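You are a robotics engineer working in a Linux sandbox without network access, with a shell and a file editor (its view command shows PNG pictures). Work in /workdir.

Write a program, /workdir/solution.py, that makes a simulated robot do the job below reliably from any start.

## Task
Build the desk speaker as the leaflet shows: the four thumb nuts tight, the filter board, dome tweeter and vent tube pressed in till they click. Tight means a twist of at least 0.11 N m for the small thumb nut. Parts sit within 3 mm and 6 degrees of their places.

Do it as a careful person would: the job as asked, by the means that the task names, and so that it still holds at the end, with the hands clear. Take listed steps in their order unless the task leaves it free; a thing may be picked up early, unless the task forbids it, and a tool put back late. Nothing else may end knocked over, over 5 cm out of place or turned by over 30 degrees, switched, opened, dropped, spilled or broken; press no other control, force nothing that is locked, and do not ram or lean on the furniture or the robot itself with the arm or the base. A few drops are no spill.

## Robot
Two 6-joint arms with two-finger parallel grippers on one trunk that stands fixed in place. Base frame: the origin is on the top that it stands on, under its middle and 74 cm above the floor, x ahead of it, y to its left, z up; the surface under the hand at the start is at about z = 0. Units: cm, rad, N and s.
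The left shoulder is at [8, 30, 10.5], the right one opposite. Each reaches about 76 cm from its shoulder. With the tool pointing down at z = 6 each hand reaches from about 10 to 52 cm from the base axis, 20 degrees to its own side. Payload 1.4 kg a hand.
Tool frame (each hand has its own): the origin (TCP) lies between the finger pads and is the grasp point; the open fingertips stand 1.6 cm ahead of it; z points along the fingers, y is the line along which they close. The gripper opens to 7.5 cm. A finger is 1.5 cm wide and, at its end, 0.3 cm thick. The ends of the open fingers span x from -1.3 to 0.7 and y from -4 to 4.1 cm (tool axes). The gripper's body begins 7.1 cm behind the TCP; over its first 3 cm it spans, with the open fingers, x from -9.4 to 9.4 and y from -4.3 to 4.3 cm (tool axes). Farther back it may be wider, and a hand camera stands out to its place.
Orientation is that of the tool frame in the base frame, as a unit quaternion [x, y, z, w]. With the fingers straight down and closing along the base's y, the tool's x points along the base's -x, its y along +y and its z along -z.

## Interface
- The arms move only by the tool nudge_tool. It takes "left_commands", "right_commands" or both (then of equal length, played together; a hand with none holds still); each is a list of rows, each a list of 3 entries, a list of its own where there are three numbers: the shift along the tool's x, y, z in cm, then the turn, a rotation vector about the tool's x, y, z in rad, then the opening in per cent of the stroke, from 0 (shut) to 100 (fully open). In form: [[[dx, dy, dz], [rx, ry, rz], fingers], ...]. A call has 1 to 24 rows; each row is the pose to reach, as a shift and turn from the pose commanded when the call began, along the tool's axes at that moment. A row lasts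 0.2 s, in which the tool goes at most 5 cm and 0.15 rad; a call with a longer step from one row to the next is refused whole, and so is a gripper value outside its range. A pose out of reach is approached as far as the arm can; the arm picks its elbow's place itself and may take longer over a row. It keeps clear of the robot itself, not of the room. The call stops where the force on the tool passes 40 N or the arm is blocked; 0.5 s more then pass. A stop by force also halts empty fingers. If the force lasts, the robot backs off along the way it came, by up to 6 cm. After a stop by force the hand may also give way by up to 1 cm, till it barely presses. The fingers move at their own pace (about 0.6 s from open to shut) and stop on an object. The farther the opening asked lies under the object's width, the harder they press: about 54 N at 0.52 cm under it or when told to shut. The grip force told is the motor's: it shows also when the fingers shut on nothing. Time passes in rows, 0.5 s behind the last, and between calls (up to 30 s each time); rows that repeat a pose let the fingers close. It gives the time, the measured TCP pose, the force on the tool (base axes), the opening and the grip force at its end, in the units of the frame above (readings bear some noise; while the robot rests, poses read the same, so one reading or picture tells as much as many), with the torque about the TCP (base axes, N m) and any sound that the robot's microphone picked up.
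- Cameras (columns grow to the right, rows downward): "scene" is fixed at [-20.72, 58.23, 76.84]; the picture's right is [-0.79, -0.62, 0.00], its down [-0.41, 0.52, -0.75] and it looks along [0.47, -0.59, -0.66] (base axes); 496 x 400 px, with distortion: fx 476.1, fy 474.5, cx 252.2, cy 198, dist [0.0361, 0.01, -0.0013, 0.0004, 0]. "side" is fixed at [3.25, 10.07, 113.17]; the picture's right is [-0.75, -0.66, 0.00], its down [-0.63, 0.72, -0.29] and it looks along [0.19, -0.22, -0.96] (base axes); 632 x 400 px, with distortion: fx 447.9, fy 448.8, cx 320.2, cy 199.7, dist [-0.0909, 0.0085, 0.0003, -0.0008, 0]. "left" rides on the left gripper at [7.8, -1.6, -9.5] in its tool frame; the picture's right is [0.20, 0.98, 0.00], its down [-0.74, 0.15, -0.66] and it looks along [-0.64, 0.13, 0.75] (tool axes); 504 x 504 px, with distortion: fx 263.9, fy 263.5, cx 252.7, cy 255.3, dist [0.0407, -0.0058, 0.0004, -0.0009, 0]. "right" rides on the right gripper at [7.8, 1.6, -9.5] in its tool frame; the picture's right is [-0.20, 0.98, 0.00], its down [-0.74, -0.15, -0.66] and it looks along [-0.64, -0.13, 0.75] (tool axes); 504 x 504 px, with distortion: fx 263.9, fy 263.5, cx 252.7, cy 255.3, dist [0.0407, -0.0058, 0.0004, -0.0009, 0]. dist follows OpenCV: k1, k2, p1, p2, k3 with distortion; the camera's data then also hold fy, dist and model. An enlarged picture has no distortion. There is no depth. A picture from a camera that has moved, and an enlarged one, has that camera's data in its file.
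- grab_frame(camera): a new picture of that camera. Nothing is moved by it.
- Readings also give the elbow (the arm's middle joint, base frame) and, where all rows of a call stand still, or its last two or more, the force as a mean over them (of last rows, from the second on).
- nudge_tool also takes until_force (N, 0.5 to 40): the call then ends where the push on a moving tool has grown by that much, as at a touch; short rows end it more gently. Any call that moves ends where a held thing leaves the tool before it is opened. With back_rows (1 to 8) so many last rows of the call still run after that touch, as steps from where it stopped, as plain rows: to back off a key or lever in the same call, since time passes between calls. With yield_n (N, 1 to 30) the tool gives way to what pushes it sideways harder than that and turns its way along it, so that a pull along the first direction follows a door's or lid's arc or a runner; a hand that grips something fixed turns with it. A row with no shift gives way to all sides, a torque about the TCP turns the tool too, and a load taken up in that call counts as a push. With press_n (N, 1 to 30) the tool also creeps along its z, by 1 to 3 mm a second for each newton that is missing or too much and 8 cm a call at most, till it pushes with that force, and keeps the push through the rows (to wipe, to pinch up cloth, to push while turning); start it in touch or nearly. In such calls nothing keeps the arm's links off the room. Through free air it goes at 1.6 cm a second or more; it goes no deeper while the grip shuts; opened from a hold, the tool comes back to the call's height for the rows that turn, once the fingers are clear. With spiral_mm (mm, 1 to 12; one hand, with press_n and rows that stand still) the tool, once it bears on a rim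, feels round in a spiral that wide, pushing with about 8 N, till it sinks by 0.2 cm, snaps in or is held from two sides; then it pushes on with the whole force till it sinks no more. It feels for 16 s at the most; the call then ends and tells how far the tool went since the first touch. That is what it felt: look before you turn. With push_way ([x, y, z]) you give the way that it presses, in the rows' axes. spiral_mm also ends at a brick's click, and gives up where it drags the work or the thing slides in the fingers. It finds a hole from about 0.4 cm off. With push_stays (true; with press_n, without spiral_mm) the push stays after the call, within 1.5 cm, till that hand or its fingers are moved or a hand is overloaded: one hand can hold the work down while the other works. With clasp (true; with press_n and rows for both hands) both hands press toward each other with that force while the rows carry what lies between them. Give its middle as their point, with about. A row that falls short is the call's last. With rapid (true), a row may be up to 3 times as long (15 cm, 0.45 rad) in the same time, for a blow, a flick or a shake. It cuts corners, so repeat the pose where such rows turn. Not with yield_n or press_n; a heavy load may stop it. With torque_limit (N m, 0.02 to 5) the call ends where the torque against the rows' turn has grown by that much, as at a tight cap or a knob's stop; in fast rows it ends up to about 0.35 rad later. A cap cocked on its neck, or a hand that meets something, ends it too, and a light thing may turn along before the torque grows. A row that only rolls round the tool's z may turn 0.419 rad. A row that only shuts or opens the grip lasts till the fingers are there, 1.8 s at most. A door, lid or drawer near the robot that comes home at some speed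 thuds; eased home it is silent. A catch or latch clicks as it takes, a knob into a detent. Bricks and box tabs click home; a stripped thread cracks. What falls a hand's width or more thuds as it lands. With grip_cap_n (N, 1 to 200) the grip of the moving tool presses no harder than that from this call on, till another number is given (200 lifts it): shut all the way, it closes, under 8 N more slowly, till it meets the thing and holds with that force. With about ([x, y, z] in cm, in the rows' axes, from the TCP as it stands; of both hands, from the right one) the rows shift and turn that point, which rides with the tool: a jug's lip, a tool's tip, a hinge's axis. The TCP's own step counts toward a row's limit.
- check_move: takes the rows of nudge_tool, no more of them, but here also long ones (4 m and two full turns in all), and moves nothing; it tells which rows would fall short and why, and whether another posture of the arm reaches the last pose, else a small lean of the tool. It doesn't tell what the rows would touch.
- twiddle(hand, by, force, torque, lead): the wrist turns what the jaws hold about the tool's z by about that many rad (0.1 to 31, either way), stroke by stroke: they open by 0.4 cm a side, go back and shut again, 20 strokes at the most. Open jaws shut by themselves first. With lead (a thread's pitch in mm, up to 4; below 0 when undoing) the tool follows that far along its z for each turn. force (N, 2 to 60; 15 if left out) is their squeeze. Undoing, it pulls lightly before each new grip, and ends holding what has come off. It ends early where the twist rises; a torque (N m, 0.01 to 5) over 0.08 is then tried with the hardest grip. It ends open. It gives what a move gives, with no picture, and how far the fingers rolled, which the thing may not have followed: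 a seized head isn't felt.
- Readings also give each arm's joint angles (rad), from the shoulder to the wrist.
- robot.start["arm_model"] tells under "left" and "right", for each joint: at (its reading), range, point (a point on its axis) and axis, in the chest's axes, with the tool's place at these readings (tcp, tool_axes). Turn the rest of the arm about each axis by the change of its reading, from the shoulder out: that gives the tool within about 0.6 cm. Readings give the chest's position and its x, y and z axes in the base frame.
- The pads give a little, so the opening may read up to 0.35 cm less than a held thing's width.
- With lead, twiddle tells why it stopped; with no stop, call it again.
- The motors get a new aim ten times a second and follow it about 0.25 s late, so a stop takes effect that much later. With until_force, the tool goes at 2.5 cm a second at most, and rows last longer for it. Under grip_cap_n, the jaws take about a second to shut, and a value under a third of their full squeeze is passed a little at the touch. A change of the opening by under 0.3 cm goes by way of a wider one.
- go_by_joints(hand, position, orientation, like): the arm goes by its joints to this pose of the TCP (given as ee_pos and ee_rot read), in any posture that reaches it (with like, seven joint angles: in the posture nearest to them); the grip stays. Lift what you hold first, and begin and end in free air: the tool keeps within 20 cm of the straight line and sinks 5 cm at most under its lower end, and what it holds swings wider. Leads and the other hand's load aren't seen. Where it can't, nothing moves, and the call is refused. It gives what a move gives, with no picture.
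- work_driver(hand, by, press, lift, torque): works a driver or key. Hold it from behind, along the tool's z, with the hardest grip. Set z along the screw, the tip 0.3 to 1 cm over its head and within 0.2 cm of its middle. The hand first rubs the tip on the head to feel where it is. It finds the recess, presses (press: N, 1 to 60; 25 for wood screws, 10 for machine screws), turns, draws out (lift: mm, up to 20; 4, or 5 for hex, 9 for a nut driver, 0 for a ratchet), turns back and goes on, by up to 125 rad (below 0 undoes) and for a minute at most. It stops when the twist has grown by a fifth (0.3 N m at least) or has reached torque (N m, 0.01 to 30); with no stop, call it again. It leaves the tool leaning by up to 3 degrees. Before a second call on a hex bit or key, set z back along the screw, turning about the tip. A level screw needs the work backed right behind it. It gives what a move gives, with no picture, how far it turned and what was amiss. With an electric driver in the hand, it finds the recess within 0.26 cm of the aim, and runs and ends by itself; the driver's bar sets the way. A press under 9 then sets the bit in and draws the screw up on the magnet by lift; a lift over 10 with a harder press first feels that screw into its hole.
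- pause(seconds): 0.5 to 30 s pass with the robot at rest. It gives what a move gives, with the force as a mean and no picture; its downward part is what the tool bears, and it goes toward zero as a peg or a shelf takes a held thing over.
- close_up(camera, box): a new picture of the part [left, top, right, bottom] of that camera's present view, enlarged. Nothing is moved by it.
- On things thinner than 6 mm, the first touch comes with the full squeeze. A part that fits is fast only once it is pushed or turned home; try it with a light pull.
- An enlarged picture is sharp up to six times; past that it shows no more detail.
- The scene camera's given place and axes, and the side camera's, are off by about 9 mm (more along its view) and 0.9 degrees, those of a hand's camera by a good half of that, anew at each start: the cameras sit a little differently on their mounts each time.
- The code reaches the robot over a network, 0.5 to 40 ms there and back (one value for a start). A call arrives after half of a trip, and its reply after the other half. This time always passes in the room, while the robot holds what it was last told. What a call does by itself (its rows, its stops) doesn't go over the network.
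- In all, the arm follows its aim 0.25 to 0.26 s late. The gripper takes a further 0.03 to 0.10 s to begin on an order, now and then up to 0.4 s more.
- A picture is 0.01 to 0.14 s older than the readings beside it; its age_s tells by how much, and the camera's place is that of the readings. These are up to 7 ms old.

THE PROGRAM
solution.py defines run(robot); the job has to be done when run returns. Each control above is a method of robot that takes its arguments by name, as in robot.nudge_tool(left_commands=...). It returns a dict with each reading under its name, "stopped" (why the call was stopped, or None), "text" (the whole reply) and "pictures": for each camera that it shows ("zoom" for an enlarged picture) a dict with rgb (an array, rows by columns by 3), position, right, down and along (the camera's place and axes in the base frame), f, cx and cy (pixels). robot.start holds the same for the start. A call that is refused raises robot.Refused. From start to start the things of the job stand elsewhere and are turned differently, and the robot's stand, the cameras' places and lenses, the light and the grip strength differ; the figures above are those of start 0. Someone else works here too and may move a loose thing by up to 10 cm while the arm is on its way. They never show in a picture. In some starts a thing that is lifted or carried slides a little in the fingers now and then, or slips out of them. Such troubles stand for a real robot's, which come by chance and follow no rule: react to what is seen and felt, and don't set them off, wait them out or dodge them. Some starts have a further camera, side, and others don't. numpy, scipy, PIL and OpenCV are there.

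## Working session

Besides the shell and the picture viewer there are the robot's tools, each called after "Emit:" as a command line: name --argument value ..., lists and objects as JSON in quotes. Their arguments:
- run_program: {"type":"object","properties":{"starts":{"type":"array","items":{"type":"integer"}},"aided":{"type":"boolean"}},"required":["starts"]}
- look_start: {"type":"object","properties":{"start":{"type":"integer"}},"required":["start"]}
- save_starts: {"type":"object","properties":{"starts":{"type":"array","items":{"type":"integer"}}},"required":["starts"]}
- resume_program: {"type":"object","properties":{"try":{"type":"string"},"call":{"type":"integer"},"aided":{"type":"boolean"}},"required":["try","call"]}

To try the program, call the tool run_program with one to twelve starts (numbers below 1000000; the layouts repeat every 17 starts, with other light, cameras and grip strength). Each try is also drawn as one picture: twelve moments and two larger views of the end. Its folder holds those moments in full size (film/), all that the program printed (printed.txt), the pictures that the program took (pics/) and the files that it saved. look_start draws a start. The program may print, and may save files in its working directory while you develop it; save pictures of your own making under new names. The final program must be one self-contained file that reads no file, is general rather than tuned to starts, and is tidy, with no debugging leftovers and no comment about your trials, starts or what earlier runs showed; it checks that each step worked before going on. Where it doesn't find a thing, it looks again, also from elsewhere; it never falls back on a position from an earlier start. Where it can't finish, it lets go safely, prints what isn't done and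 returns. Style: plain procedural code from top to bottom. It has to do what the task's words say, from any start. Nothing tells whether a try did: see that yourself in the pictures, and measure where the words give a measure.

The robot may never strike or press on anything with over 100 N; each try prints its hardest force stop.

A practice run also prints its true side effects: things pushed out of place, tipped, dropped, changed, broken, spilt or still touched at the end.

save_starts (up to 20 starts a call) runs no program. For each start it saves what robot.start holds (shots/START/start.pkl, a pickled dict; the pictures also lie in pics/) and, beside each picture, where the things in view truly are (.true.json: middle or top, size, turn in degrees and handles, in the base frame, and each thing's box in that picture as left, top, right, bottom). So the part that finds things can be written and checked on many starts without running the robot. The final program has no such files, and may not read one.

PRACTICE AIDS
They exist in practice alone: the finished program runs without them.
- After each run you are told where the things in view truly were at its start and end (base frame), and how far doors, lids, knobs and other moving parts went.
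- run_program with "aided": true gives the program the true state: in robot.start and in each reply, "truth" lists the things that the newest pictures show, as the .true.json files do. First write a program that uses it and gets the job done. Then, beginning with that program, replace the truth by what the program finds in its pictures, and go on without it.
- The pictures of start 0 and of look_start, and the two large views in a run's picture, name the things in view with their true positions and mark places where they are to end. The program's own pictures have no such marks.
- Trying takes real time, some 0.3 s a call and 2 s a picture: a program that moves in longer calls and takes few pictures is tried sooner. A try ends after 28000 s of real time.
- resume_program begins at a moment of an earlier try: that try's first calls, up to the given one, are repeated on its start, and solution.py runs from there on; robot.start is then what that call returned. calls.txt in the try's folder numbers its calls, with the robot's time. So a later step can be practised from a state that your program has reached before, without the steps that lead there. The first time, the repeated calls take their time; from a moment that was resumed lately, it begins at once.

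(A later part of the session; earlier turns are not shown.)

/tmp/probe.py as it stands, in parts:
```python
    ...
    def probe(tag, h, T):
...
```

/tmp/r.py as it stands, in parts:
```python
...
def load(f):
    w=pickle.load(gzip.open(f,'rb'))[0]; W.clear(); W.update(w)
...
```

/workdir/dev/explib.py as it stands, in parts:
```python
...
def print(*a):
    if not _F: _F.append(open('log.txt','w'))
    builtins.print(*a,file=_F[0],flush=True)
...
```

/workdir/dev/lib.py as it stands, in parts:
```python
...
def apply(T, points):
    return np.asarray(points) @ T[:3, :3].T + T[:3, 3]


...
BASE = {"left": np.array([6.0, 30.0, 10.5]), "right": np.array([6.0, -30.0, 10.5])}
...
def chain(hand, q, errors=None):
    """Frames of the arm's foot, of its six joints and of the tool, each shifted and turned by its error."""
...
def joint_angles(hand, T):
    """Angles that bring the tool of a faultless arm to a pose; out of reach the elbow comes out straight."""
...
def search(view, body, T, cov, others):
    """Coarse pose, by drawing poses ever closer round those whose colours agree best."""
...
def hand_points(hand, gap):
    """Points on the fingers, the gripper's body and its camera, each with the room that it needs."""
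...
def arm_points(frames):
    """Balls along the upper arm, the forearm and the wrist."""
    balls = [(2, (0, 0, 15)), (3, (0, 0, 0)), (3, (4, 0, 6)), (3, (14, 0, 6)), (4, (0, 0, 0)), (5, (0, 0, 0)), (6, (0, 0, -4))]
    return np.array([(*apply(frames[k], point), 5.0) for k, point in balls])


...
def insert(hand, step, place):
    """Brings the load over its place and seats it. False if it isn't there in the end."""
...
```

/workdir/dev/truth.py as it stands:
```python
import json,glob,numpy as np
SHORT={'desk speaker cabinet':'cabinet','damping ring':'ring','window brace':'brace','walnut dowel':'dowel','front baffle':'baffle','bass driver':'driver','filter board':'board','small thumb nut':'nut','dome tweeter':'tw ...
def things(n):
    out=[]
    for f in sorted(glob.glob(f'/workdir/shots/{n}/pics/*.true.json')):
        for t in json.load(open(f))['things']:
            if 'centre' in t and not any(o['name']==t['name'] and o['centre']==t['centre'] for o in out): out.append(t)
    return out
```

```bash
cd /workdir; cat src/9job.py
```

```text
# ---------------------------------------------------------------- the job

# The leaflet's steps: the part, what it goes on, its place there, the heights above that place from which it is
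# lowered and at which the fit begins, and the force that seats it.
STEPS = [("board", "cabinet", (6.2, 0, 1.2), 7.0, 0.38, 14), ("ring", "cabinet", (-4.6, 0, 1.2), 7.0, 2.0, 8),
         ("brace", "cabinet", (1.8, 0, 1.2), 7.0, 6.0, 8),
         *[("dowel", "cabinet", (10.3 * a, 5.8 * b, 5.4), 3.0, 1.8, 6) for a, b in CORNERS],
         ("baffle", "cabinet", (0, 0, 7.2), 2.5, 1.2, 10), ("driver", "baffle", (-4.6, 0, -2.42), 5.5, 1.4, 8),
         *[("nut", "baffle", (-4.6 + 3.32 * a, 3.32 * b, 2.1), 1.9, 0.5, 3) for a, b in CORNERS],
         ("tube", "baffle", (6.2, -3.4, -2.4), 4.6, 3.6, 14), ("tweeter", "baffle", (6.2, 2.7, -0.6), 2.8, 1.8, 14)]
CLICKING = ("board", "tube", "tweeter")
# Where the fingertips can press a part home: the height of its top, and by how much they open less than for its grip.
TOPS = {"board": (2.6, 0.9), "ring": (2.2, 1.5), "brace": (5.9, 0.9), "dowel": (3.0, 0.9), "baffle": (1.2, 1.4), "tube": (4.5, 0.85), "tweeter": (2.7, 1.0)}
# For the nuts: the fingers' opening between strokes, the turn in rad down to the seat, and the twist in N m that has to be felt.
NUT_OPENING, THREAD, TIGHT = 3.8, 38.5, 0.2
# Parts without a chamfer can be tipped in, a corner first: that corner, the lean toward it and how far it starts inside.
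TIPPING = {"board": ((2, 2.8), (0.07, 0.05), 0.3), "brace": ((0.45, 5.75), (0.17, 0.035), 0.3),
           "tube": ((1.06, 1.06), (0.1, 0.1), 0.22), "tweeter": ((1.2, 1.2), (0.1, 0.1), 0.22)}


def look_at_work(view, shifts=(0,)):
    """Fits the speaker in a picture, if need be where it has been moved to. Tells whether it was seen."""
    seen = sight(view, work(), 0.4, shifts)
    for thing in known("fitted") + [one("cabinet")]:
        if thing is not work() and thing["kind"] in LANDMARKS:
            sight(view, thing)
    return seen


def other_views(hand, margin):
    """Enlarged pictures of the speaker from the other cameras that have it in view."""
    for name, camera in W["cameras"].items():
        middle = apply(inv(where(camera)) @ where(work()), work()["shape"]["middle"])
        if name != hand and middle[2] > 10 and in_view(camera, project(camera, middle), 20):
            yield snap(name, around(work(), margin))


def find_work(hand):
    """Makes sure of where the speaker stands, with the other cameras if the hand's own can't tell."""
    return look_at_work(snap(hand), (0.1, 1, 5)) or any(look_at_work(view, (0.1, 1, 5)) for view in other_views(hand, 9))


def misfit(job):
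    """Shift and turn of the part from its place."""
    return untwist(inv(job["place"]) @ relative(job["host"], job["thing"])[0])


def aim(job, height, sideways=(0, 0), turn=(0, 0, 0), pivot=(0, 0)):
    """The tool's pose with the part turned about a point of its foot, and that point so high over its place."""
    mouth = where(job["host"]) @ job["place"] @ at(*np.add(pivot, sideways), height)
    return tool_for(job["hand"], mouth @ twist((0, 0, 0, *turn)) @ inv(at(*pivot, 0)))


def inspect(job, thorough):
    """Looks at the part in the fingers and at where it is to go. False if the part is gone."""
    view = snap(job["hand"], around(job["thing"], 1.5))
    seen = look_at_work(view)
    if not check_load(job["hand"], view):
        return False
    for view in other_views(job["hand"], 2.5) if thorough and not seen else ():
        if look_at_work(view, (0.1, 1)):
            loosen(dict(slot=W[job["hand"]]["states"][SLACK]), 3 * SLACK_SPREAD)
            sight(view, job["thing"])
    return True


def drop_in(job, off):
    """Lowers the part straight onto its hole."""
    hand, entry = job["hand"], job["entry"]
    settle(hand, aim(job, entry + 0.3, off), relative(W[hand], job["thing"])[0][:3, 3], 0.07)
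    shift(hand, aim(job, entry - 0.8, off), 0.25)


def tip_in(job):
    """Dips a corner of the part into its hole, slides it against the far side and rights the part there."""
    hand, entry, (corner, lean, inset) = job["hand"], job["entry"], TIPPING[job["thing"]["kind"]]
    points, bodies, ways = hand_points(hand, W[hand]["gap"]), obstacles(hand), []
    for side in np.array(CORNERS):
        turn, pivot = np.array([-side[1] * lean[1], side[0] * lean[0], 0]), side * corner
        script = [(0.4, -inset, 1), (-0.8, -inset, 1), (-0.8, 0.7, 1), (-0.95, 0.5, -0.1), (-1.1, 0, 0)]
        tools = [aim(job, entry + height, side * push, turn * share, pivot) for height, push, share in script]
        qs = [readings_for(hand, T) for T in tools]
        room = min(10 * min(joint_room(q) for q in qs), clearance(hand, qs[:1], points, bodies, tools[:1])[0], 0.5)
        ways.append((room + W["rng"].uniform(0, 0.15), tools))
    tools = max(ways, key=lambda way: way[0])[1]
    land(hand, tools[0])
    poses = [as_read(hand, T) for T in tools]
    nudge(hand, [T for a, b, count in zip(poses, poses[1:], (5, 7, 9, 3)) for T in between(a, b, count)])


def enter(job, attempt):
    """Starts the part in its hole. False if it stays on the rim or is gone."""
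    hand, entry = job["hand"], job["entry"]
    land(hand, aim(job, entry + 0.6))
    if attempt in (2, 5):
        find_work(hand)
    if not inspect(job, attempt > 0):
        return False
    if job["thing"]["kind"] in TIPPING and attempt % 3:
        tip_in(job)
    else:
        drop_in(job, W["rng"].normal(0, 0.035 * max(0, min(attempt - 1, 4)), 2))
    off = misfit(job)
    note("ENTER", job["thing"]["kind"], attempt, off[:3] - (0, 0, entry), np.degrees(off[3:]))  #DEV
    depth = 0.5 if job["thing"]["kind"] == "brace" else min(0.3, 0.55 * entry)
    return off[2] < entry - depth and np.linalg.norm(off[:2]) < 0.3


def bear_down(hand, T, force):
    """Pushes down past a pose until the tool bears with that force, and eases off short of pulling."""
    left = shift(hand, at(0, 0, -0.3 - force / 7) @ T, 0.5, until_force=force)[hand + "_ft_force"][2]
    if left > 7:
        nudge(hand, between(W[hand]["aimed"], at(0, 0, (left - 4) / 9) @ W[hand]["aimed"], 3))


def press_on(job, force):
    """Presses on the part's top with the fingertips. Returns how high over its place they stopped."""
    hand, thing, way = job["hand"], job["thing"], job["thing"]["way"]
    top, inset = TOPS[thing["kind"]]
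    T = where(job["host"]) @ job["place"] @ at(0, 0, top - way["way"][0][2]) @ way["grip"]
    set_fingers(hand, max(0.1, way["width"] - inset))
    settle(hand, at(0, 0, max(0, misfit(job)[2]) + 0.6) @ T, (0, 0, 1.6), 0.12, 2)
    bear_down(hand, T, force)
    height = where(W[hand])[2, 3] - T[2, 3]
    note("PRESS", thing["kind"], force, height, W["clicked"])  #DEV
    shift(hand, at(0, 0, 1.2) @ T, 0.6)
    set_fingers(hand, way["opening"] - 0.4)
    rise(hand, max(0, job["high"] - top + way["way"][0][2] - 1.2))
    return height


def find_placed(job, height, dropped):
    """Looks for the part about so high over its place, and round about if it isn't there or has fallen."""
    thing, host = job["thing"], job["host"]
    put(thing, host, job["place"] @ at(0, 0, height), [0.03, 0.03, 0.3, 0.01, 0.01, 0.01])
    view = snap(job["hand"], around(thing, 2.5))
    look_at_work(view)
    seen = sight(view, thing)
    if seen is False or dropped and not seen:
        put(thing, host, job["place"] @ at(0, 0, job["entry"] / 2), [0.7, 0.7, 0.2 + job["entry"] / 2, 0.1, 0.1, 0.15])
        seen = sight(view, thing, 0.5) or seen
        if not seen:
            put(thing, host, job["place"], [0.03, 0.03, 0.3, 0.01, 0.01, 0.01])
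    return seen


def seat(job, height, dropped):
    """Checks a part that is over its place and out of the fingers, and presses it home if need be. Tells whether it is home."""
    thing, kind = job["thing"], job["thing"]["kind"]
    thing["state"] = "loose"
    for presses in range(4):
        seen, off = find_placed(job, max(height, 0), dropped and not presses), misfit(job)
        note("PLACED", kind, seen, off[:3], np.degrees(off[3:]), W["clicked"], truth_place(thing))  #DEV
        clicked = W["clicked"] and kind in CLICKING
        if not clicked and (seen is False or not seen and (height < -0.8 or dropped and kind not in TOPS)):
            lose(thing)
            break
        if not clicked and (np.linalg.norm(off[:2]) > 0.3 or off[2] > job["entry"] + 0.3):
            break
        if kind in CLICKING:
            home = (presses or off[2] < 0.07) if clicked else presses > 1 and seen and off[2] < 0.05
        else:
            home = off[2] < 0.5 if presses or kind not in TOPS else seen and off[2] < 0.15
        if home:
            put(thing, job["host"], job["place"], [0.03, 0.03, 0.05, 0.003, 0.003, 0.01])
            thing["state"] = "fitted"
        if home or presses == 3 or kind not in TOPS:
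            break
        height = press_on(job, job["force"] + 4 + 7 * presses)
    return thing["state"] == "fitted"


def insert(hand, step, place):
    """Brings the load over its place and seats it. False if it isn't there in the end."""
    kind, host, _, high, entry, force = step
    job = dict(hand=hand, thing=W[hand]["load"], host=one(host), place=place, high=high, entry=entry, force=force)
    W["clicked"] = False
    for _ in range(3):
        above = aim(job, high)
        if not travel(hand, readings_for(hand, above)):
            return False
        find_work(hand)
        if not check_load(hand) or np.linalg.norm(aim(job, high)[:3, 3] - above[:3, 3]) < 1:
            break
    if high - entry > 2 and W[hand]["load"]:
        land(hand, aim(job, high))
    for attempt in range(8):
        if W[hand]["load"] and enter(job, attempt):
            bear_down(hand, aim(job, 0), force)
            if misfit(job)[2] > 0.9 and inspect(job, False):
                bear_down(hand, aim(job, 0), 1.5 * force)
            if W[hand]["load"]:
                height = misfit(job)[2]
                note("PUSH", kind, misfit(job)[:3], np.degrees(misfit(job)[3:]))  #DEV
                let_go(hand, high)
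                return seat(job, height / 2, False)
        if not W[hand]["load"]:
            rise(hand, max(0, high - entry))
            set_fingers(hand, job["thing"]["way"]["opening"])
            return seat(job, 0, True)
        shift(hand, aim(job, entry + 0.6, misfit(job)[:2]), 0.6)
    shift(hand, aim(job, high))
    return False


def nut_tool(turning, angle, height=0.0):
    """The tool's pose with its fingertips round a nut, just over the driver's rim, turned clockwise by an angle."""
    return where(one("baffle")) @ turning["seat"] @ at(0, 0, height, -angle) @ grip_pose((0, 0, 0.6, 0), turning["tilt"], 0)


def widest_swing(nut, seat):
    """The hand and tilt that can turn a nut farthest in one stroke, with the angles at which that begins and ends."""
    angles, offers = np.arange(96) * np.pi / 24, []
    for hand in HANDS:
        points, bodies = hand_points(hand, NUT_OPENING), obstacles(hand, nut, arms=False)
        for tilt in TILTS[np.abs(TILTS) < 0.6]:
            turning = dict(hand=hand, tilt=tilt, seat=seat, nut=nut)
            tools = np.array([nut_tool(turning, angle) for angle in angles[:48]])
            qs = np.array([rough_readings(hand, T) for T in tools])
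            good = np.array([joint_room(q) > 0.06 for q in qs])
            if good.any():
                good[good] = clearance(hand, qs[good], points, bodies, tools[good]) > 0
            for arc in np.split(angles, np.nonzero(~np.tile(good, 2))[0]):
                arc = arc[1:]
                entries = [a for a in arc if joint_room(rough_readings(hand, nut_tool(turning, a, 2.4))) > 0.04]
                if len(arc) > 4 and entries:
                    merit = len(arc) - 12 * abs(tilt) + (hand == W["working"]) - 8 * nut["failed"].count((hand, (None, tilt, 0)))
                    offers.append((merit, dict(turning, first=arc[0], last=arc[-1], angle=entries[len(entries) // 2])))
    return max(offers, key=lambda offer: offer[0])[1] if offers else None


def stroke(turning, first, last, grip):
    """Goes back with open fingers, grips the nut and turns it, pressing lightly. Returns the twist then felt, or None."""
    hand = turning["hand"]
    back, forth = (np.linspace(a, b, 2 + int(abs(b - a) / 0.42)) for a, b in ((turning["angle"], first), (first, last)))
    poses = [as_read(hand, nut_tool(turning, a)) for a in [*back, first]] + [as_read(hand, nut_tool(turning, a, -0.15)) for a in forth[1:]]
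    reply = nudge(hand, [W[hand]["aimed"]] + poses[1:], [NUT_OPENING] * len(back) + [0] * len(forth), rapid=True, grip_cap_n=grip)
    turning["angle"] = last
    note("STROKE", f"{last - first:.2f}", grip, reply[hand + "_moment"], apply(inv(nut_tool(turning, last)) @ where(W[hand]), (0, 0, 1.6)))  #DEV
    return reply[hand + "_moment"][2] if reply["whole"] and W[hand]["gap"] > 1.4 else None


def run_down(turning):
    """Spins a nut down with a light grip, then tightens it with a firm one; the fingers slip before the thread is harmed."""
    nut, first, last, firm = turning["nut"], turning["first"], turning["last"], 0
    for _ in range(90):
        if nut["to go"] > 0:
            felt = stroke(turning, first, min(last, first + nut["to go"] + 0.5), 22)
            nut["to go"] -= last - first
        else:
            felt = stroke(turning, (first + last) / 2 - 0.3, (first + last) / 2 + 0.3, min(54, 42 + 4 * firm))
            firm += 1
            nut["tight"] = nut["tight"] + 1 if felt and felt > TIGHT else nut["tight"]
            nut["to go"] = 4 if firm % 3 == 0 and not nut["tight"] else 0
        if felt is None or nut["tight"] >= 2 or firm > 13:
            break


def tighten(nut, seat):
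    """Screws down a nut that rests on its stud. True when it lies on the driver's rim and has been felt to be tight."""
    nut.update({"to go": THREAD, "tight": 0, "failed": []})
    for _ in range(4):
        turning = widest_swing(nut, seat)
        if turning is None:
            return False
        hand = turning["hand"]
        note("SWING", hand, turning["tilt"], turning["last"] - turning["first"])  #DEV
        nut["failed"].append((hand, (None, turning["tilt"], 0)))
        use(hand)
        W[hand]["opening"] = NUT_OPENING
        if not travel(hand, readings_for(hand, nut_tool(turning, turning["angle"], 2.4))):
            continue
        find_work(hand)
        if look(hand, nut, 1.5) is False:
            lose(nut)
            return False
        for height in (1.6, 0.1):
            land(hand, nut_tool(turning, turning["angle"], height))
            view = snap(hand, around(nut, 1.5))
            look_at_work(view)
            sight(view, nut)
        run_down(turning)
        set_fingers(hand, NUT_OPENING, grip_cap_n=200)
        rise(hand, 2.4)
        put(nut, one("baffle"), seat, [0.03, 0.03, 0.3, 0.005, 0.005, 0.01])
        view = snap(hand, around(nut, 2.0))
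        look_at_work(view)
        sight(view, nut)
        raised = (inv(seat) @ relative(one("baffle"), nut)[0])[2, 3]
        note("TIGHTENED", nut["tight"], raised, truth_place(nut))  #DEV
        if nut["tight"] >= 2 and raised < 0.3:
            return True
        nut.update({"to go": max(nut["to go"], THREAD * raised / 0.5), "tight": 0})
    return False


def do_step(step):
    """Fetches a part and fits it, beginning anew where that fails."""
    kind, host = step[0], one(step[1])
    overlook()
    for _ in range(12):
        if not survey(lambda: host["state"] != "missing" and any(thing["kind"] == kind for thing in known("loose"))):
            return False
        goal = where(host) @ at(*step[2])
        for thing in sorted((thing for thing in known("loose") if thing["kind"] == kind),
                            key=lambda thing: np.linalg.norm(where(thing)[:3, 3] - goal[:3, 3]) + 15 * len(thing["failed"])):
            way = plan(thing, goal, step[3])
            note("PLAN", kind, way and (way["hand"], GRIPS[kind].index(way["way"][0]), round(np.degrees(way["way"][1])), way["way"][2], way["final"], round(float(way["cost"]), 2)))  #DEV
            if way:
                break
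        else:
            return False
        hand, place = way["hand"], inv(where(host)) @ way["goal"]
        if take(thing, way) and (insert(hand, step, place) if way["final"] else set_down(hand, way["goal"])):
            if way["final"] and (kind != "nut" or tighten(thing, at(*step[2]) @ at(0, 0, -0.5))):
                return True
            if thing["state"] == "fitted":
                return False
        elif W[hand]["load"] and not put_away(hand):
            return False
    return False


def get_ready(robot):
    """Calibrates and finds the parts. A thing moved meanwhile would pass for a fault of the arms, so then it starts over."""
    for _ in range(3):
        begin(robot)
        calibrate()
        if not W["disturbed"]:
            break
    survey(lambda: not known("missing"), 8)


def clear_hands():
    """Puts down whatever is still held and lifts the hands away."""
    for hand in HANDS:
        if W[hand]["load"] and not put_away(hand):
            print("The", W[hand]["load"]["kind"], "is still in the", hand, "hand: there is no safe place for it within reach.")
    use(None)


def run(robot):
    done = 0
    try:
        if resumed(robot): done = W["step"]  #DEV
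        if not DEV["resume"]: get_ready(robot)  #DEV
        get_ready(robot)  #FINAL
        while done < len(STEPS) and do_step(STEPS[done]):  #FINAL
        while done < min(len(STEPS), DEV["stop"]) and (done in DEV["skip"].get(START, ()) or checkpoint(done) or do_step(STEPS[done]) or go_on(done)):  #DEV
            done += 1
        clear_hands()
    except (robot.Refused, np.linalg.LinAlgError) as error:
        print("Stopped:", error)
        note("FAILED", "exception", __import__("traceback").format_exc())  #DEV
        clear_hands()
    finally:  #DEV
        note_end()  #DEV
    print("The speaker is built." if done == len(STEPS) else "Not done: " + ", ".join(step[0] for step in STEPS[done:]) + ".")
```

```bash
cd /workdir; cat dev/devlib.py; cat dev/build.py dev/go.sh dev/sum.sh; cat dev/fake.py; cat /tmp/t1.py /tmp/probe.py
```

```text
import builtins, time, pickle, os, gzip
np.set_printoptions(precision=2, suppress=True, linewidth=200)
DEV = dict(file=None, calls=[], n=0, pics=0, truth={}, save=True, t0=time.time(), cpu0=time.process_time(), max_calls=1300, max_pics=420, max_cpu=700, max_wall=2700)
class Budget(BaseException): pass
SHORT={'desk speaker cabinet':'cabinet','damping ring':'ring','window brace':'brace','walnut dowel':'dowel','front baffle':'baffle','bass driver':'driver','filter board':'board','small thumb nut':'nut','dome tweeter':'tweeter','bass vent tube':'tube'}
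def note(*a):
    if DEV['file'] is None: DEV['file'] = open('log.txt', 'w')
    builtins.print(f"[{DEV['n']}]", *a, file=DEV['file'], flush=True)
def truth_error(thing):
    L = [t for t in DEV['truth'] or [] if SHORT.get(t['name']) == thing['kind'] and 'centre' in t]
    if not L: return ''
    T = where(thing); c = apply(T, thing['shape']['middle'])
    t = min(L, key=lambda t: np.linalg.norm(c - t['centre']))
    return f"err {c - t['centre']} tilt {t['tilt']}"
def note_found(thing):
    T = where(thing); note('FOUND', thing['kind'], T[:3, 3], f"yaw {np.degrees(np.arctan2(T[1,0],T[0,0])):.0f}", truth_error(thing))
START = int(os.getcwd().split('start')[-1]) if 'start' in os.getcwd() else -1
DEV['skip'] = {}; DEV['fits'] = []
def note_fit(view, thing, T, best, blur, cov, others):
    keep_fit(dict(n=DEV['n'], pic=view['pic'], camera=view['camera']['name'], balance=view['balance'], kind=thing['kind'], state=thing.get('state'), body=thing['shape'], T=T, cov=cov, others=others, fitted=best[1], share=best[0]))
    d = untwist(inv(T) @ best[1])
    note('fit', view['camera']['name'], f"pic{view.get('pic')}", thing['kind'], thing.get('state', ''), f"share {best[0]:.2f} col {best[3]:.2f} blur {blur:.1f} d", d[:3], np.degrees(d[3:]).round(1))
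    view.setdefault('fits', []).append((thing['shape'], best[1], scene_of(view, thing), best[0]))
    if DEV['save'] and view['focal'][0] > 280 and view['camera']['name'] in HANDS: cv2.imwrite(f"f{view['pic']:03d}.jpg", overlay(view))
def overlay(view):
    img = np.clip(view['smooth'][:, :, ::-1], 0, 255).astype(np.uint8).copy()
    for body, T, others, s in view.get('fits', []):
        for u in outline(view, body, T, others, 900)[1]: cv2.circle(img, tuple(np.round(u * 16).astype(int).tolist()), 9, (255, 0, 255) if s > .4 else (0, 0, 255), -1, cv2.LINE_AA, 4)
    return img
def note_call(name, arguments, reply):
    DEV['n'] += 1
    if DEV['n'] > DEV['max_calls'] or DEV['pics'] > DEV['max_pics'] or time.process_time() - DEV['cpu0'] > DEV['max_cpu'] or time.time() - DEV['t0'] > DEV['max_wall']: raise Budget()
    if reply.get('truth'): DEV['truth'] = reply['truth'] if isinstance(reply['truth'], list) else reply['truth']['things']
    DEV['all'].update({t['name']: t for t in DEV['truth'] or []})
    DEV['pics'] += len(reply.get('pictures') or {})
    keep = {k: v for k, v in reply.items() if k != 'pictures'}
    keep['pictures'] = {c: {a: b for a, b in p.items() if a != 'rgb'} for c, p in (reply.get('pictures') or {}).items()}
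    DEV['calls'].append((name, arguments, keep))
    if 'time' in reply:
        h = arguments.get('hand') or ('left' if 'left_commands' in arguments else 'right')
        extra = {k: v for k, v in arguments.items() if not k.endswith('commands') and k != 'hand'}
        odd = [l for l in reply['text'].split('\n') if not l.startswith(('time', 'left', 'right', 'chest', 'stopped')) or 'reach' in l]
        note(name, h, f"t={reply['time']:.1f} rows {len(arguments.get(h + '_commands', []))}", extra or '', 'at', where(W[h])[:3, 3], 'lag', (W[h]['aimed'] @ twist(np.r_[tuple(arguments[h + '_commands'][-1][:2])]))[:3, 3] - reply[h + '_ee_pos'] if name == 'nudge_tool' else '', 'F', reply[h + '_ft_force'], 'gap', reply[h + '_finger_gap'], reply[h + '_grasp_force'], (reply['stopped'] or '')[:62], *odd)
def note_end():
    pickle.dump(DEV['calls'], open('calls.pkl', 'wb')); pickle.dump(DEV['fits'], open('fits.pkl', 'wb'))
    for t in known(): note('end', t['kind'], t['state'], where(t)[:3, 3], truth_error(t))
    note('rss', __import__('resource').getrusage(0).ru_maxrss // 1024, 'cpu', time.process_time(), 'pics', DEV['pics'], 'wall', time.time() - DEV['t0'])
DEV['stop'] = 99; DEV['resume'] = None
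def checkpoint(k):
    W['step'] = k; note('CHECKPOINT step', k, 'call', DEV['n'], f"cpu {time.process_time() - DEV['cpu0']:.0f} wall {time.time() - DEV['t0']:.0f}")
    pickle.dump(({a: b for a, b in W.items() if a != 'robot'}, DEV['n'], DEV['pics'], DEV['all']), gzip.open(f'ck{k}.pkl', 'wb', 1))
def resumed(robot):
    if not DEV['resume']: return False
    w, DEV['n'], DEV['pics'], DEV['all'] = pickle.load(gzip.open(DEV['resume'], 'rb')); W.clear(); W.update(w, robot=robot)
    W.setdefault('clicked', False)
    for t in W['things']: t.setdefault('failed', [])
    for t in W['things']: t['shape'] = SHAPES['empty holder' if t['kind'] == 'holder' and t['state'] != 'missing' else t['kind']]
    return True
def truth_place(thing):
    """true place of the thing in the true cabinet's frame"""
    L = [t for t in DEV['truth'] or [] if SHORT.get(t['name']) == thing['kind'] and 'centre' in t]; c = DEV['all'].get('desk speaker cabinet')
    if not L or not c: return ''
    C = at(*c['centre'][:2], 0, np.radians(c['yaw'])); m = apply(inv(where(one('cabinet'))) @ where(thing), thing['shape']['middle'])
    t = min(L, key=lambda t: np.linalg.norm(apply(inv(C), t['centre']) - m))
    return f"TRUE in cabinet {apply(inv(C), t['centre'])} foot {t['foot_top_z']} yaw {t['yaw'] - c['yaw']:.0f} tilt {t['tilt']} cabinet {c['centre']} {c['yaw']}"
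DEV['all'] = {}

def keep_fit(f):
    names = {id(b): k for k, b in SHAPES.items()}; names.update({id(b): k for k, b in enumerate(LIMBS)}); names[id(MAST)] = 'MAST'
    for h in HANDS: names[id(W[h]['shape'])] = (h, W[h]['drawn'])
    f['body'] = names.get(id(f['body']), f['kind']); f['others'] = [(names.get(id(b)), T) for b, T in f['others']]; DEV['fits'].append(f)
def body_of(k): return gripper_shape(*k) if isinstance(k, tuple) else MAST if k == 'MAST' else LIMBS[k] if isinstance(k, int) else SHAPES[k]
def go_on(k):
    note('FAILED', k, STEPS[k][0]); return STEPS[k][0] not in ('baffle', 'driver') and not W['left']['load'] and not W['right']['load']
import sys,glob,re
mode=sys.argv[1] if len(sys.argv)>1 else 'dev'
parts=[open(f).read().rstrip('\n') for f in sorted(glob.glob('/workdir/src/*.py'))]
if mode!='final': parts.insert(1,open('/workdir/dev/devlib.py').read())
parts+=[open(f).read() for f in sys.argv[2:]]
s='\n\n\n'.join(parts)+'\n'
s=''.join(l for l in s.splitlines(True) if not l.rstrip().endswith('#DEV' if mode=='final' else '#FINAL')).replace('  #FINAL','')
compile(s,'solution.py','exec')
open('/workdir/dev/lib.py' if mode=='lib' else '/workdir/solution.py','w').write(s)
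#!/bin/bash
# go.sh [stop] [resume pickle]  -> dev build
echo "DEV['stop']=${1:-99}; DEV['resume']='$2'" > /tmp/opt.py
cd /workdir && python3 dev/build.py dev /tmp/opt.py ${@:3}
#!/bin/bash
# sum.sh NNN : one line per start
for d in $(ls -d /workdir/runs/$1_start* | sort -V); do python3 - $d <<'P'
import sys,re
L=open(sys.argv[1]+'/log.txt').read().split('\n'); out=[]; t=0
for l in L:
    w=l.split()
    if len(w)<2: continue
    m=re.search(r' t=([\d.]+)',l); t=m.group(1) if m else t
    k=w[1]
    if k=='CHECKPOINT': out.append('|'+w[3]+':')
    elif k=='PLAN': out.append('NOPLAN' if w[3]=='None' else w[3][2]+w[5].strip(',')+('>' if 'False' in l else ''))
    elif k=='ENTER': out.append('e')
    elif k=='PUSH': out.append('p')
    elif k=='PRESS': out.append('!')
    elif k=='SWING': out.append(f'[{w[2][0]}{float(w[3])*57.3:.0f} {float(w[4]):.1f}]')
    elif k=='STROKE' and w[3]!='22': out.append('t')
    elif k=='TIGHTENED': out.append('T' if int(w[2])>=2 and float(w[3])<.3 else '(loose)')
    elif k=='explore': out.append('*')
    elif k=='pause': out.append('BEGIN ')
    elif k=='PLACED': out.append({'True':'+','None':'?','False':'X'}[w[3]])
    elif k in('lost','dropped','SLID','FAILED','MOVED','WRONG','PUTAWAY'): out.append(f' {k}({w[2]}) ')
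    elif 'no route' in l and out[-1:]!=['~']: out.append('~')
    elif k=='rss': out.append(f' || t={t} calls {w[0]} rss {w[2]} cpu {float(w[4]):.0f} wall {float(w[8]):.0f}')
    if 'heard: pop' in l: out.append(' POP ')
    if 'thud' in l: out.append(' THUD ')
    if 'crack' in l: out.append(' CRACK ')
print(sys.argv[1].split('start')[-1],''.join(out))
P
done
# A kinematic stand-in for smoke tests: no physics, sightings always succeed without changing anything.
import sys,pickle,gzip,time; sys.path.insert(0,'/workdir/dev')
import lib; from lib import *
lib.DEV['file']=sys.stdout; lib.DEV['save']=False; lib.DEV['max_pics']=lib.DEV['max_calls']=10**6
class Fake:
    class Refused(Exception): pass
    def __init__(s,start): s.start=start; s.t=0; s.C={}; s.gap={}; s.rows=0
    def sync(s):
        for h in HANDS: s.C[h]=chain(h,W[h]['q'])[-1]; s.gap[h]=W[h]['gap']; W[h]['aimed']=s.C[h].copy()
    def reply(s,text=''):
        r=dict(heard='snap' if 'snap' in text else None,time=s.t,text='time\n'+text,stopped=None,pictures={})
        for h in HANDS:
            r.update({h+'_ee_pos':s.C[h][:3,3],h+'_joint angles':np.insert(joint_angles(h,s.C[h]),2,0),h+'_finger_gap':s.gap[h],h+'_grasp_force':0,h+'_ft_force':[0,0,0],h+'_moment':[0,0,.3]})
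        return r
    def pause(s,seconds):
        if not s.C:
            for h in HANDS: s.C[h]=chain(h,np.delete(np.array(s.start[h+'_joint angles'],float),2))[-1]; s.gap[h]=7.5
        return s.reply()
    def nudge_tool(s,left_commands=None,right_commands=None,**o):
        h='left' if left_commands else 'right'; rows=left_commands or right_commands; assert len(rows)<=24
        prev=np.eye(4); k=3 if o.get('rapid') else 1
        for r in rows:
            T=twist(np.r_[r[0],r[1]]); d=untwist(inv(prev)@T); prev=T; assert 0<=r[2]<=100
            assert np.linalg.norm(d[:3])<=5*k and np.linalg.norm(d[3:])<=.15*k,d
            q=joint_angles(h,s.C[h]@T)
            if joint_room(q)<-0.01: print('!!! beyond limits',h,q)
        s.C[h]=s.C[h]@T; s.t+=.2*len(rows)+.5; s.gap[h]=r[2]*.075 or s.width
        return s.reply('heard: snap' if 'until_force' in o else '')
    width=1.7
def blind():
    lib.snap=lambda *a:dict(); lib.sight=lambda *a,**k:True; lib.observe=lambda *a:None
    lib.check_load=lambda *a:True
    _take=lib.take
    def take(thing,way): W['robot'].width=way['width']-.1; return _take(thing,way)
    lib.take=take
def from_ck(f):
    w=pickle.load(gzip.open(f,'rb'))[0]; W.clear(); W.update(w); W.setdefault('disturbed',False); W['robot']=Fake(None); W['robot'].sync(); blind(); map_bench()
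    for t in W['things']: t['shape']=SHAPES['empty holder' if t['kind']=='holder' and t['state']!='missing' else t['kind']]; t['failed']=[]
def why(hand,q,points=None,bodies=None):
    points=riding_points(hand) if points is None else points; bodies=bodies or obstacles(hand)
    fr=true_chain(hand,q)[0]; rid=np.c_[apply(fr[-1],points[:,:3]),points[:,3]]; balls=arm_points(fr); out=[]
    for nm,p,l in(('tool',rid,3),('arm',balls,7)):
        d=distances(p,[],l)-p[:,3]; out.append((d.min(),nm,'tall',p[d.argmin(),:3].round(0)))
        d=p[:,2]-p[:,3]; out.append((d.min(),nm,'floor',p[d.argmin(),:3].round(0)))
        T0=W['to tall']; W['to tall']=T0*0+99
        for k,b in enumerate(bodies):
            d=distances(p,[b],l)-p[:,3]; out.append((d.min(),nm,next((n for n,s in SHAPES.items() if len(s['points'])==len(b[0]['points'])),k),p[d.argmin(),:3].round(0)))
        W['to tall']=T0
    return [(round(float(o[0]),1),)+o[1:] for o in sorted(out,key=lambda o:o[0])[:2]]
class Stop(BaseException): pass
def stop_at_no_route():
    _route=lib.route
    def route(hand,goal):
        p=_route(hand,goal)
        if p is None:
            q=W[hand]['q']; print('NO ROUTE',hand,W[hand]['load'] and W[hand]['load']['kind'],where(W[hand])[:3,3].round(0),q,'->',where(dict(hand=hand,q=goal))[:3,3].round(0),goal); print('  start',why(hand,q)); print('  goal',why(hand,goal))
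            pickle.dump(({a:b for a,b in W.items() if a!='robot'},hand,goal),open(f'/tmp/noroute{lib.START}.pkl','wb')); raise Stop
        return p
    lib.route=route
import sys; sys.path.insert(0,'/workdir/dev')
from fake import *
for s in sys.argv[1:]:
    from_ck(f'/workdir/runs/012_start{s}/ck0.pkl'); lib.DEV['file']=open(f'/tmp/fake{s}.txt','w'); out=[]
    for k,step in enumerate(STEPS):
        t=time.time(); ok=lib.do_step(step); out.append(f"{step[0][:3]}{'' if ok else '!!'}{time.time()-t:.0f}")
    lib.clear_hands(); print(s,*out,W['robot'].t,flush=True)

def run(robot):
    begin(robot); rng = np.random.default_rng(START); out = []
    far = {h: posture(h, 0.7 * (1 if h == 'left' else -1), 30, 26, 0.6) for h in HANDS}
    for h in HANDS: follow(h, filled([W[h]['q'], far[h]]))
    def probe(tag, h, T):
        high = at(0, 0, 4) @ T @ at(0, 0, -4); q0, q1 = W[h]['q'], joint_angles(h, high)
        if min(joint_room(q1), joint_room(joint_angles(h, T))) < 0.02: return False
        mid = posture(h, SIGN[h][0] * q1[0], 22, 14, 0.0); mid0 = posture(h, SIGN[h][0] * q0[0], 22, 14, 0.0)
        qs = [mid0, *np.linspace(mid0, mid, 7)[1:], *np.linspace(mid, q1, 5)[1:]]
        poses = [chain(h, q)[-1] for q in qs] + between(high, T, 12)
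        rows = [[r[:3].tolist(), r[3:].tolist(), 40] for r in (untwist(inv(W[h]['aimed']) @ P) for P in poses)]
        try: r = robot.check_move(**{h + '_commands': rows}); text = r['text']
        except robot.Refused as e: text = 'REFUSED ' + str(e)
        out.append((tag, h, poses, text)); return True
    def batch(tag, h, n, place, tilts):
        k = 0
        for _ in range(20000):
            x, y, z = place()
            k += probe(tag, h, at(x, y, 0) @ grip_pose((0, 0, z, 0), np.radians(rng.choice(tilts)), rng.integers(24)))
            if k >= n: break
    ring = lambda c, r0, r1, a0, a1, z0, z1: (lambda: (lambda r, a: (c[0] + r * np.cos(a), c[1] + r * np.sin(a), rng.uniform(z0, z1)))(rng.uniform(r0, r1), rng.uniform(a0, a1)))
    tilts = [-32, -24, -16, -8, 0, 0, 8, 16, 24, 32, 40]
    if START % 3 == 0:
        batch('dowel', 'right', 150, lambda: (-5.7, -4.6, 2.0), tilts + [48, -40]); batch('nut', 'right', 150, lambda: (-1.2, -25.6, 0.45), tilts + [-40])
    elif START % 3 == 1:
        batch('own', 'right', 300, ring(BASE['right'], 7, 16, -0.3, 1.5, 0.5, 10), tilts)
    else:
        batch('mast', 'right', 150, ring((0, 0), 5.5, 12, -2.6, 0, 0.5, 9), tilts); batch('other', 'right', 150, ring(BASE['left'], 9, 19, -1.3, -0.3, 0.5, 9), tilts)
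    pickle.dump((out, {h: W[h]['q'] for h in HANDS}), open('probe.pkl', 'wb'))
    for o in out[:6]: note(o[0], o[3])
```

```bash
cd /workdir; for s in 3 4 5; do echo == $s; cut -c1-400 runs/016_start$s/log.txt | tail -12; done; cat /tmp/p.py /tmp/t3.py
```

```text
== 3
[1] pause right t=1.0 rows 0 {'seconds': 0.5} at [ 39.9  -29.67  12.11] lag  F [-0.1, -1.2, -0.7] gap 7.51 0.0 
[2] nudge_tool left t=3.6 rows 10  at [29.07 49.37 25.93] lag [-0.12 -0.04  0.07] F [1.6, 0.2, 0.1] gap 7.47 0.0 
[3] nudge_tool right t=6.3 rows 10  at [ 29.06 -49.28  25.9 ] lag [-0.11 -0.05  0.1 ] F [1.7, -2.3, 3.0] gap 7.51 0.1 
[3] dowel right hand would fall short: row 6, 7, 8, 9, 10, 11, 12, 13, 14, 15, 16, 17, 18, 19, 20, 21, 22, 23 (row 6: the arm would meet the robot's body; short by 5.6 cm and 0.262 rad; another posture of the arm reaches the last pose)
[3] dowel right hand would fall short: row 8, 9, 10, 11, 12, 13, 14, 15, 16, 17, 18, 19, 20, 21, 22, 23 (row 8: the arm would meet the robot's body; short by 0.7 cm and 0.227 rad; no clear posture reaches the last pose from here)
[3] dowel right hand would fall short: row 9, 10, 11, 12, 13, 14, 15, 16, 17, 18, 19, 20, 21, 22, 23 (row 9: the arm would meet the robot's body; short by 1.5 cm and 0.157 rad; no clear posture reaches the last pose from here)
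[3] dowel right hand would fall short: row 6, 7, 8, 9, 10, 11, 12, 13, 14, 15, 16, 17, 18, 19, 20, 21, 22, 23 (row 6: the arm would meet the robot's body; short by 0.3 cm and 0.017 rad; no clear posture reaches the last pose from here)
[3] dowel right hand would fall short: row 7, 8, 9, 10, 11, 12, 13, 14, 15, 16, 17, 18, 19, 20, 21, 22, 23 (row 7: the arm would meet the robot's body; short by 5.5 cm and 0.244 rad; no clear posture reaches the last pose from here)
[3] dowel right hand would fall short: row 7, 8, 9, 10, 11, 12, 13, 14, 15, 16, 17, 18, 19, 20, 21, 22, 23 (row 7: the arm would meet the robot's body; short by 3.9 cm and 0.175 rad; no clear posture reaches the last pose from here)
== 4
[1] pause right t=1.1 rows 0 {'seconds': 0.5} at [ 39.69 -29.62  12.18] lag  F [0.3, -0.2, -1.2] gap 7.48 0.2 
[2] nudge_tool left t=3.6 rows 10  at [29.07 49.19 25.91] lag [-0.12  0.14  0.09] F [2.6, 0.8, 3.1] gap 7.5 0.1 
[3] nudge_tool right t=6.2 rows 10  at [ 29.21 -49.11  25.94] lag [-0.26 -0.22  0.06] F [0.7, -1.6, 2.2] gap 7.48 0.0 
[3] own every row is in reach
[3] own right hand would fall short: row 21, 22, 23 (row 21: the arm would meet the robot's body; short by 0.7 cm and 0.0 rad; no clear posture reaches the last pose from here; it does with the tool turned by [-0.262, 0.454, 0.0] rad about the base axes)
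[3] own right hand would fall short: row 18, 19, 20, 21, 22, 23 (row 18: the arm would meet the robot's body; short by 0.4 cm and 0.0 rad; no clear posture reaches the last pose from here; it does with the tool turned by [-0.227, 0.454, -0.157] rad about the base axes)
[3] own right hand would fall short: row 7, 8, 9, 10, 11, 12, 13, 14, 15, 16, 17, 18, 19, 20, 21, 22, 23 (row 7: the arm would meet the robot's body; short by 5.2 cm and 0.244 rad; no clear posture reaches the last pose from here)
[3] own right hand would fall short: row 16, 17, 18, 19, 20, 21, 22, 23 (row 16: the arm would meet the robot's body; short by 0.5 cm and 0.0 rad; no clear posture reaches the last pose from here; it does with the tool turned by [-0.035, 0.227, 0.122] rad about the base axes)
[3] own right hand would fall short: row 16, 17, 18, 19, 20, 21, 22, 23 (row 16: the arm would meet the robot's body; short by 0.9 cm and 0.0 rad; no clear posture reaches the last pose from here)
== 5
[1] pause right t=1.1 rows 0 {'seconds': 0.5} at [ 39.64 -29.6   12.22] lag  F [0.8, 0.1, 0.0] gap 7.51 0.0 
[2] nudge_tool left t=3.6 rows 10  at [28.97 49.22 25.94] lag [-0.02  0.11  0.06] F [2.3, 0.8, 2.6] gap 7.5 0.0 
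[3] nudge_tool right t=6.1 rows 10  at [ 28.99 -49.36  25.86] lag [-0.04  0.03  0.14] F [2.4, 0.0, 2.2] gap 7.51 0.1 
[3] mast every row is in reach
[3] mast right hand would fall short: row 12, 13, 14, 15, 16, 17, 18, 19, 20, 21, 22, 23 (row 12: the arm would meet the robot's body; short by 0.7 cm and 0.035 rad; no clear posture reaches the last pose from here)
[3] mast right hand would fall short: row 7, 16, 17, 18, 19, 20, 21, 22, 23 (row 7: the arm would meet the robot's body; short by 0.5 cm and 0.017 rad; no clear posture reaches the last pose from here)
[3] mast right hand would fall short: row 7, 8, 9 (row 7: the arm would meet the robot's body; short by 4.8 cm and 0.227 rad; another posture of the arm reaches the last pose)
[3] mast right hand would fall short: row 7, 8, 9, 10, 11, 12, 13, 14, 15, 16, 17, 18, 19, 20, 21, 22, 23 (row 7: the arm would meet the robot's body; short by 4.4 cm and 0.209 rad; no clear posture reaches the last pose from here; it does with the tool turned by [0.262, 0.454, 0.0] rad about the base axes)
[3] mast right hand would fall short: row 6, 7, 8, 9, 10, 11, 12, 13, 14, 15, 16, 17, 18, 19, 20, 21, 22, 23 (row 6: the arm would meet the robot's body; short by 4.5 cm and 0.192 rad; another posture of the arm reaches the last pose)
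# offline planner test on the true layouts
import sys,pickle,time; sys.path.insert(0,'/workdir/dev')
import lib; from lib import *
from truth import things, SHORT
lib.DEV['file']=open('/dev/null','w')
from fake import Fake
lib.DEV["file"]=open("/dev/null","w")
JOBS=[("board",6.2,0,1.2,7),("ring",-4.6,0,1.2,7),("brace",1.8,0,1.2,7)]+[("dowel",10.3*a,5.8*b,5.4,3) for a,b in CORNERS]+[("baffle",0,0,7.2,2.5),("driver",-4.6,0,4.78,5.5)]+[("nut",-4.6+3.32*a,3.32*b,8.8,2) for a,b in CORNERS]+[("tube",6.2,-3.4,4.8,4.6),("tweeter",6.2,2.7,6.6,2.8)]
for n in map(int,sys.argv[1:]):
    r=Fake(pickle.load(open(f"/workdir/shots/{n}/start.pkl","rb"))); begin(r)
    for name in W['cameras']:
        v=develop(name,r.start['pictures'][name])
    for t in things(n):
        k=SHORT.get(t['name'])
        if not k: continue
        th=next((x for x in W['things'] if x['kind']==k and x['state']=='missing'),None)
        if th is None: continue
        c=t['centre']; yaw=np.radians(t['yaw'])
        put(th,None,at(c[0],c[1],{'brace':.6,'baffle':1.2}.get(k,0),yaw),[.01]*6); th['state']='loose'
        if k=='brace':
            th['T']=at(c[0],c[1],.6,yaw+np.pi/2*0)
            h=one('holder'); put(h,None,at(c[0],c[1],0,yaw),[.01]*6); h.update(state='loose',shape=SHAPES['empty holder'])
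    for name in W['cameras']:
        v=develop(name,r.start['pictures'][name]); note_bench(v,unexplained(v))
    out=[]; t0=time.time()
    for k,x,y,z,h in JOBS:
        th=next((t for t in known('loose') if t['kind']==k),None)
        if th is None: out.append(k[:3]+'?'); continue
        goal=where(one('cabinet'))@at(x,y,z); p=plan(th,goal,h); s=k[:3]+':'
        if p and not p['final']:
            s+=f"{p['hand'][0]}{np.degrees(p['way'][1]):.0f}>"; put(th,None,p['goal'],[.01]*6); p=plan(th,goal,h)
        s+=f"{p['hand'][0]}{np.degrees(p['way'][1]):.0f}"+(f"g{GRIPS[k].index(p['way'][0])}" if len(GRIPS[k])>1 else '') if p else 'FAIL'
        out.append(s); put(th,one('cabinet'),at(x,y,z),[.01]*6); th['state']='fitted'
    print(n,*out,f"{time.time()-t0:.0f}s",flush=True)
import sys,glob,re; sys.path.insert(0,'/workdir/dev')
from fake import *
lib.DEV['file']=open('/dev/null','w')
ims=[];seen={}
for f in sorted(glob.glob('runs/01[2-5]_start*/ck0.pkl'))[::-1]:
    s=int(f.split('start')[1].split('/')[0]); 
    if s%17 in seen and s!=68: continue
    seen[s%17]=f
for l in sorted(seen):
    f=seen[l]; d=f.rsplit('/',1)[0]; f=max(glob.glob(d+'/ck*.pkl'),key=lambda x:int(x.split('ck')[-1][:-4]))
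    from_ck(f); g=(len(GRID_X),len(GRID_Y)); im=np.zeros(g+(3,),np.uint8)+40
    im[W['sighted'].reshape(g)]=90; im[W['bare'].reshape(g)]=(60,130,60); t=W['to tall']<=0; im[t]=np.c_[0*W['tall'][t],0*W['tall'][t],100+3.4*W['tall'][t]]
    im=cv2.resize(im,None,fx=2,fy=2,interpolation=0)
    def px(p): return (int(2*(p[1]+85)),int(2*(p[0]+25)))
    for h in HANDS: cv2.circle(im,px(BASE[h]),8,(255,255,0),-1)
    for b,T in W['fixtures'][1:]: cv2.polylines(im,[np.array([px(p) for p in apply(T,[(0,-22,0),(0,22,0),(20,22,0),(20,-22,0)])])],True,(255,255,255))
    for t in known(): cv2.circle(im,px(where(t)[:3,3]),3,(0,255,255),-1)
    im=im[::-1,::-1].copy(); cv2.putText(im,f"L{l} {d[5:]}",(3,14),0,.5,(255,255,255),1); ims.append(im)
ims+=[ims[0]*0]*(-len(ims)%4)
cv2.imwrite('/tmp/a.png',np.vstack([np.hstack(ims[i:i+4]) for i in range(0,len(ims),4)]))
```

```bash
cd /workdir; python3 dev/build.py lib; cat > /tmp/pr.py <<'E'
import sys,re,pickle; sys.path.insert(0,'/workdir/dev')
import lib; from lib import *
D=[]
for s in (3,4,5):
    out,qs=pickle.load(open(f'runs/016_start{s}/probe.pkl','rb'))
    for tag,h,poses,text in out:
        if text.startswith('REFUSED'): print(text[:100]); continue
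        m=re.search(r'short: row ([\d, ]+) \(row \d+: ([^;]*);',text)
        bad=[int(x) for x in m.group(1).split(',')] if m else []
        why=m.group(2) if m else ''
        D.append((tag,h,poses,bad,why,text))
import collections
print(collections.Counter((d[0],d[4]) for d in D))
print(collections.Counter((d[0],23 in d[3],'no clear' in d[5],'another posture' in d[5]) for d in D))
pickle.dump(D,open('/tmp/D.pkl','wb'))
# samples: every row before the first bad is ok; the first bad is bad
S=[]
for tag,h,poses,bad,why,text in D:
    f=bad[0] if bad else 24
    if 'body' not in why and bad: continue
    for k in range(24):
        if k<f and (k>=f-2 or k==23 or k==12) and k>0: S.append((tag,poses[k],0,k))
    if f<24: S.append((tag,poses[f],1,f))
def dcol(p,c,z0,z1):
    r=np.linalg.norm(p[:,:2]-c,axis=1); m=(p[:,2]>z0)&(p[:,2]<z1)
    return r[m].min() if m.any() else 99
rows=[]
for tag,T,b,k in S:
    q=joint_angles('right',T); fr=chain('right',q); hp=hand_points('right',3.0); p=apply(T,hp[:,:3]); balls=arm_points(fr)
    rows.append((tag,b,k,dcol(p,(0,0),-1,60),dcol(balls,(0,0),-1,60),dcol(p,BASE['right'][:2],-1,16),dcol(balls[4:],BASE['right'][:2],-1,20),dcol(p,BASE['left'][:2],-1,20),dcol(balls,BASE['left'][:2],-1,25)))
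for tag in ('dowel','nut','own','mast','other'):
  for b in (0,1):
    A=np.array([r[3:] for r in rows if r[0]==tag and r[1]==b])
    if len(A): print(tag,b,len(A),'min',A.min(0).round(1),'p10',np.percentile(A,10,axis=0).round(1),'med',np.median(A,0).round(1),'max',A.max(0).round(1))
pickle.dump(S,open('/tmp/S.pkl','wb'))
E
python3 /tmp/pr.py
```

```text
Counter({('own', "the arm would meet the robot's body"): 172, ('dowel', "the arm would meet the robot's body"): 150, ('nut', "the arm would meet the robot's body"): 150, ('own', ''): 124, ('mast', "the arm would meet the robot's body"): 123, ('other', ''): 87, ('other', "the arm would meet the robot's body"): 41, ('mast', ''): 22, ('other', 'the arm would meet the other arm'): 15, ('other', 'joint 4 at its end (1 is at the shoulder)'): 7, ('mast', 'joint 4 at its end (1 is at the shoulder)'): 5, ('own', 'joint 4 at its end (1 is at the shoulder)'): 3, ('own', 'joint 6 at its end (1 is at the shoulder)'): 1})
Counter({('own', True, True, False): 175, ('nut', True, True, False): 149, ('dowel', True, True, False): 126, ('own', False, False, False): 124, ('mast', True, True, False): 92, ('other', False, False, False): 87, ('other', True, True, False): 44, ('dowel', True, False, True): 24, ('mast', True, False, True): 24, ('mast', False, False, False): 22, ('mast', False, False, True): 12, ('other', True, False, True): 11, ('other', False, False, True): 7, ('nut', True, False, True): 1, ('own', True, False, True): 1, ('other', False, True, False): 1})Traceback (most recent call last):
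  File "/tmp/pr.py", line 22, in <module>
    if k<f and (k>=f-2 or k==23 or k==12) and k>0: S.append((tag,poses[k],0,k))
                                                                 ~~~~~^^^
IndexError: list index out of range
```

```bash
cd /workdir; cat dev/truth.py; python3 - <<'E'
import sys; sys.path.insert(0,'/workdir/dev')
from truth import things, SHORT
import numpy as np
for n in range(17):
    o=[]
    for t in things(n):
        k=SHORT.get(t['name'],t['name'][:10])
        c=t.get('centre')
        if c is None: continue
        r=min(np.hypot(c[0]-6,c[1]-30),np.hypot(c[0]-6,c[1]+30))
        if n in(2,13) or r<17 or r>55 or np.hypot(c[0],c[1])<14: o.append(f"{k}({c[0]:.0f},{c[1]:.0f}|{r:.0f})")
    print(n,*o)
E
ls shots; ls runs
```

```text
import json,glob,numpy as np
SHORT={'desk speaker cabinet':'cabinet','damping ring':'ring','window brace':'brace','walnut dowel':'dowel','front baffle':'baffle','bass driver':'driver','filter board':'board','small thumb nut':'nut','dome tweeter':'tweeter','bass vent tube':'tube'}
def things(n):
    out=[]
    for f in sorted(glob.glob(f'/workdir/shots/{n}/pics/*.true.json')):
        for t in json.load(open(f))['things']:
            if 'centre' in t and not any(o['name']==t['name'] and o['centre']==t['centre'] for o in out): out.append(t)
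    return out
0 nut(19,-40|16) leaflet(66,-3|66)
1 baffle(55,60|57) nut(62,-11|59)
2 cabinet(48,15|45) ring(14,-22|11) brace(30,0|38) baffle(66,-13|62) driver(76,8|73) board(2,-15|16) nut(34,-15|32) nut(44,-17|40) tweeter(81,-26|75) tube(49,-3|51)
3 driver(17,19|16)
4 baffle(54,60|56)
5 dowel(21,-28|15) driver(21,30|15) leaflet(66,4|66)
6 dowel(15,-16|17)
7 dowel(21,-22|17) board(61,-42|56)
8 driver(15,44|17) leaflet(65,22|60)
9 cabinet(19,20|16) ring(2,-16|14) dowel(6,-3|27) baffle(67,23|62) nut(20,-22|16) nut(18,-26|13)
10 nut(14,17|15)
11 dowel(16,19|15)
12 dowel(60,2|61) driver(15,43|16)
13 cabinet(47,-12|45) ring(6,-10|20) brace(24,-5|31) dowel(49,3|51) dowel(27,14|26) dowel(-6,-5|28) dowel(35,-24|30) baffle(74,-18|69) driver(56,15|52) board(27,-20|23) nut(-1,-26|8) nut(30,3|36) nut(31,-8|34) nut(11,9|22) tweeter(70,-6|69) tube(20,-19|18)
14 nut(58,-1|59) nut(16,20|14)
15 baffle(54,60|56)
16 nut(55,-0|57) tube(60,-5|60) leaflet(66,24|61)
0
1
10
11
12
13
14
15
16
2
3
4
5
6
7
8
9
002_start0
003_start3
004_start20
004_start3
004_start37
005_start20
005_start3
005_start37
006_start0
006_start11
006_start4
006_start6
007_start0
007_start13
007_start4
007_start9
008_start3
009_start3
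010_start0
010_start11
010_start14
010_start3
010_start4
010_start6
011_start6
012_start0
012_start1
012_start10
012_start12
012_start14
012_start3
012_start4
012_start5
012_start7
012_start8
013_start11
013_start5
013_start6
013_start7
014_start51
014_start52
014_start55
014_start57
014_start58
014_start59
014_start60
014_start61
014_start62
014_start63
014_start66
014_start67
015_start19
015_start30
015_start36
015_start47
015_start54
015_start56
015_start65
015_start68
015_start72
015_start75
015_start77
015_start78
016_start3
016_start4
016_start5
```

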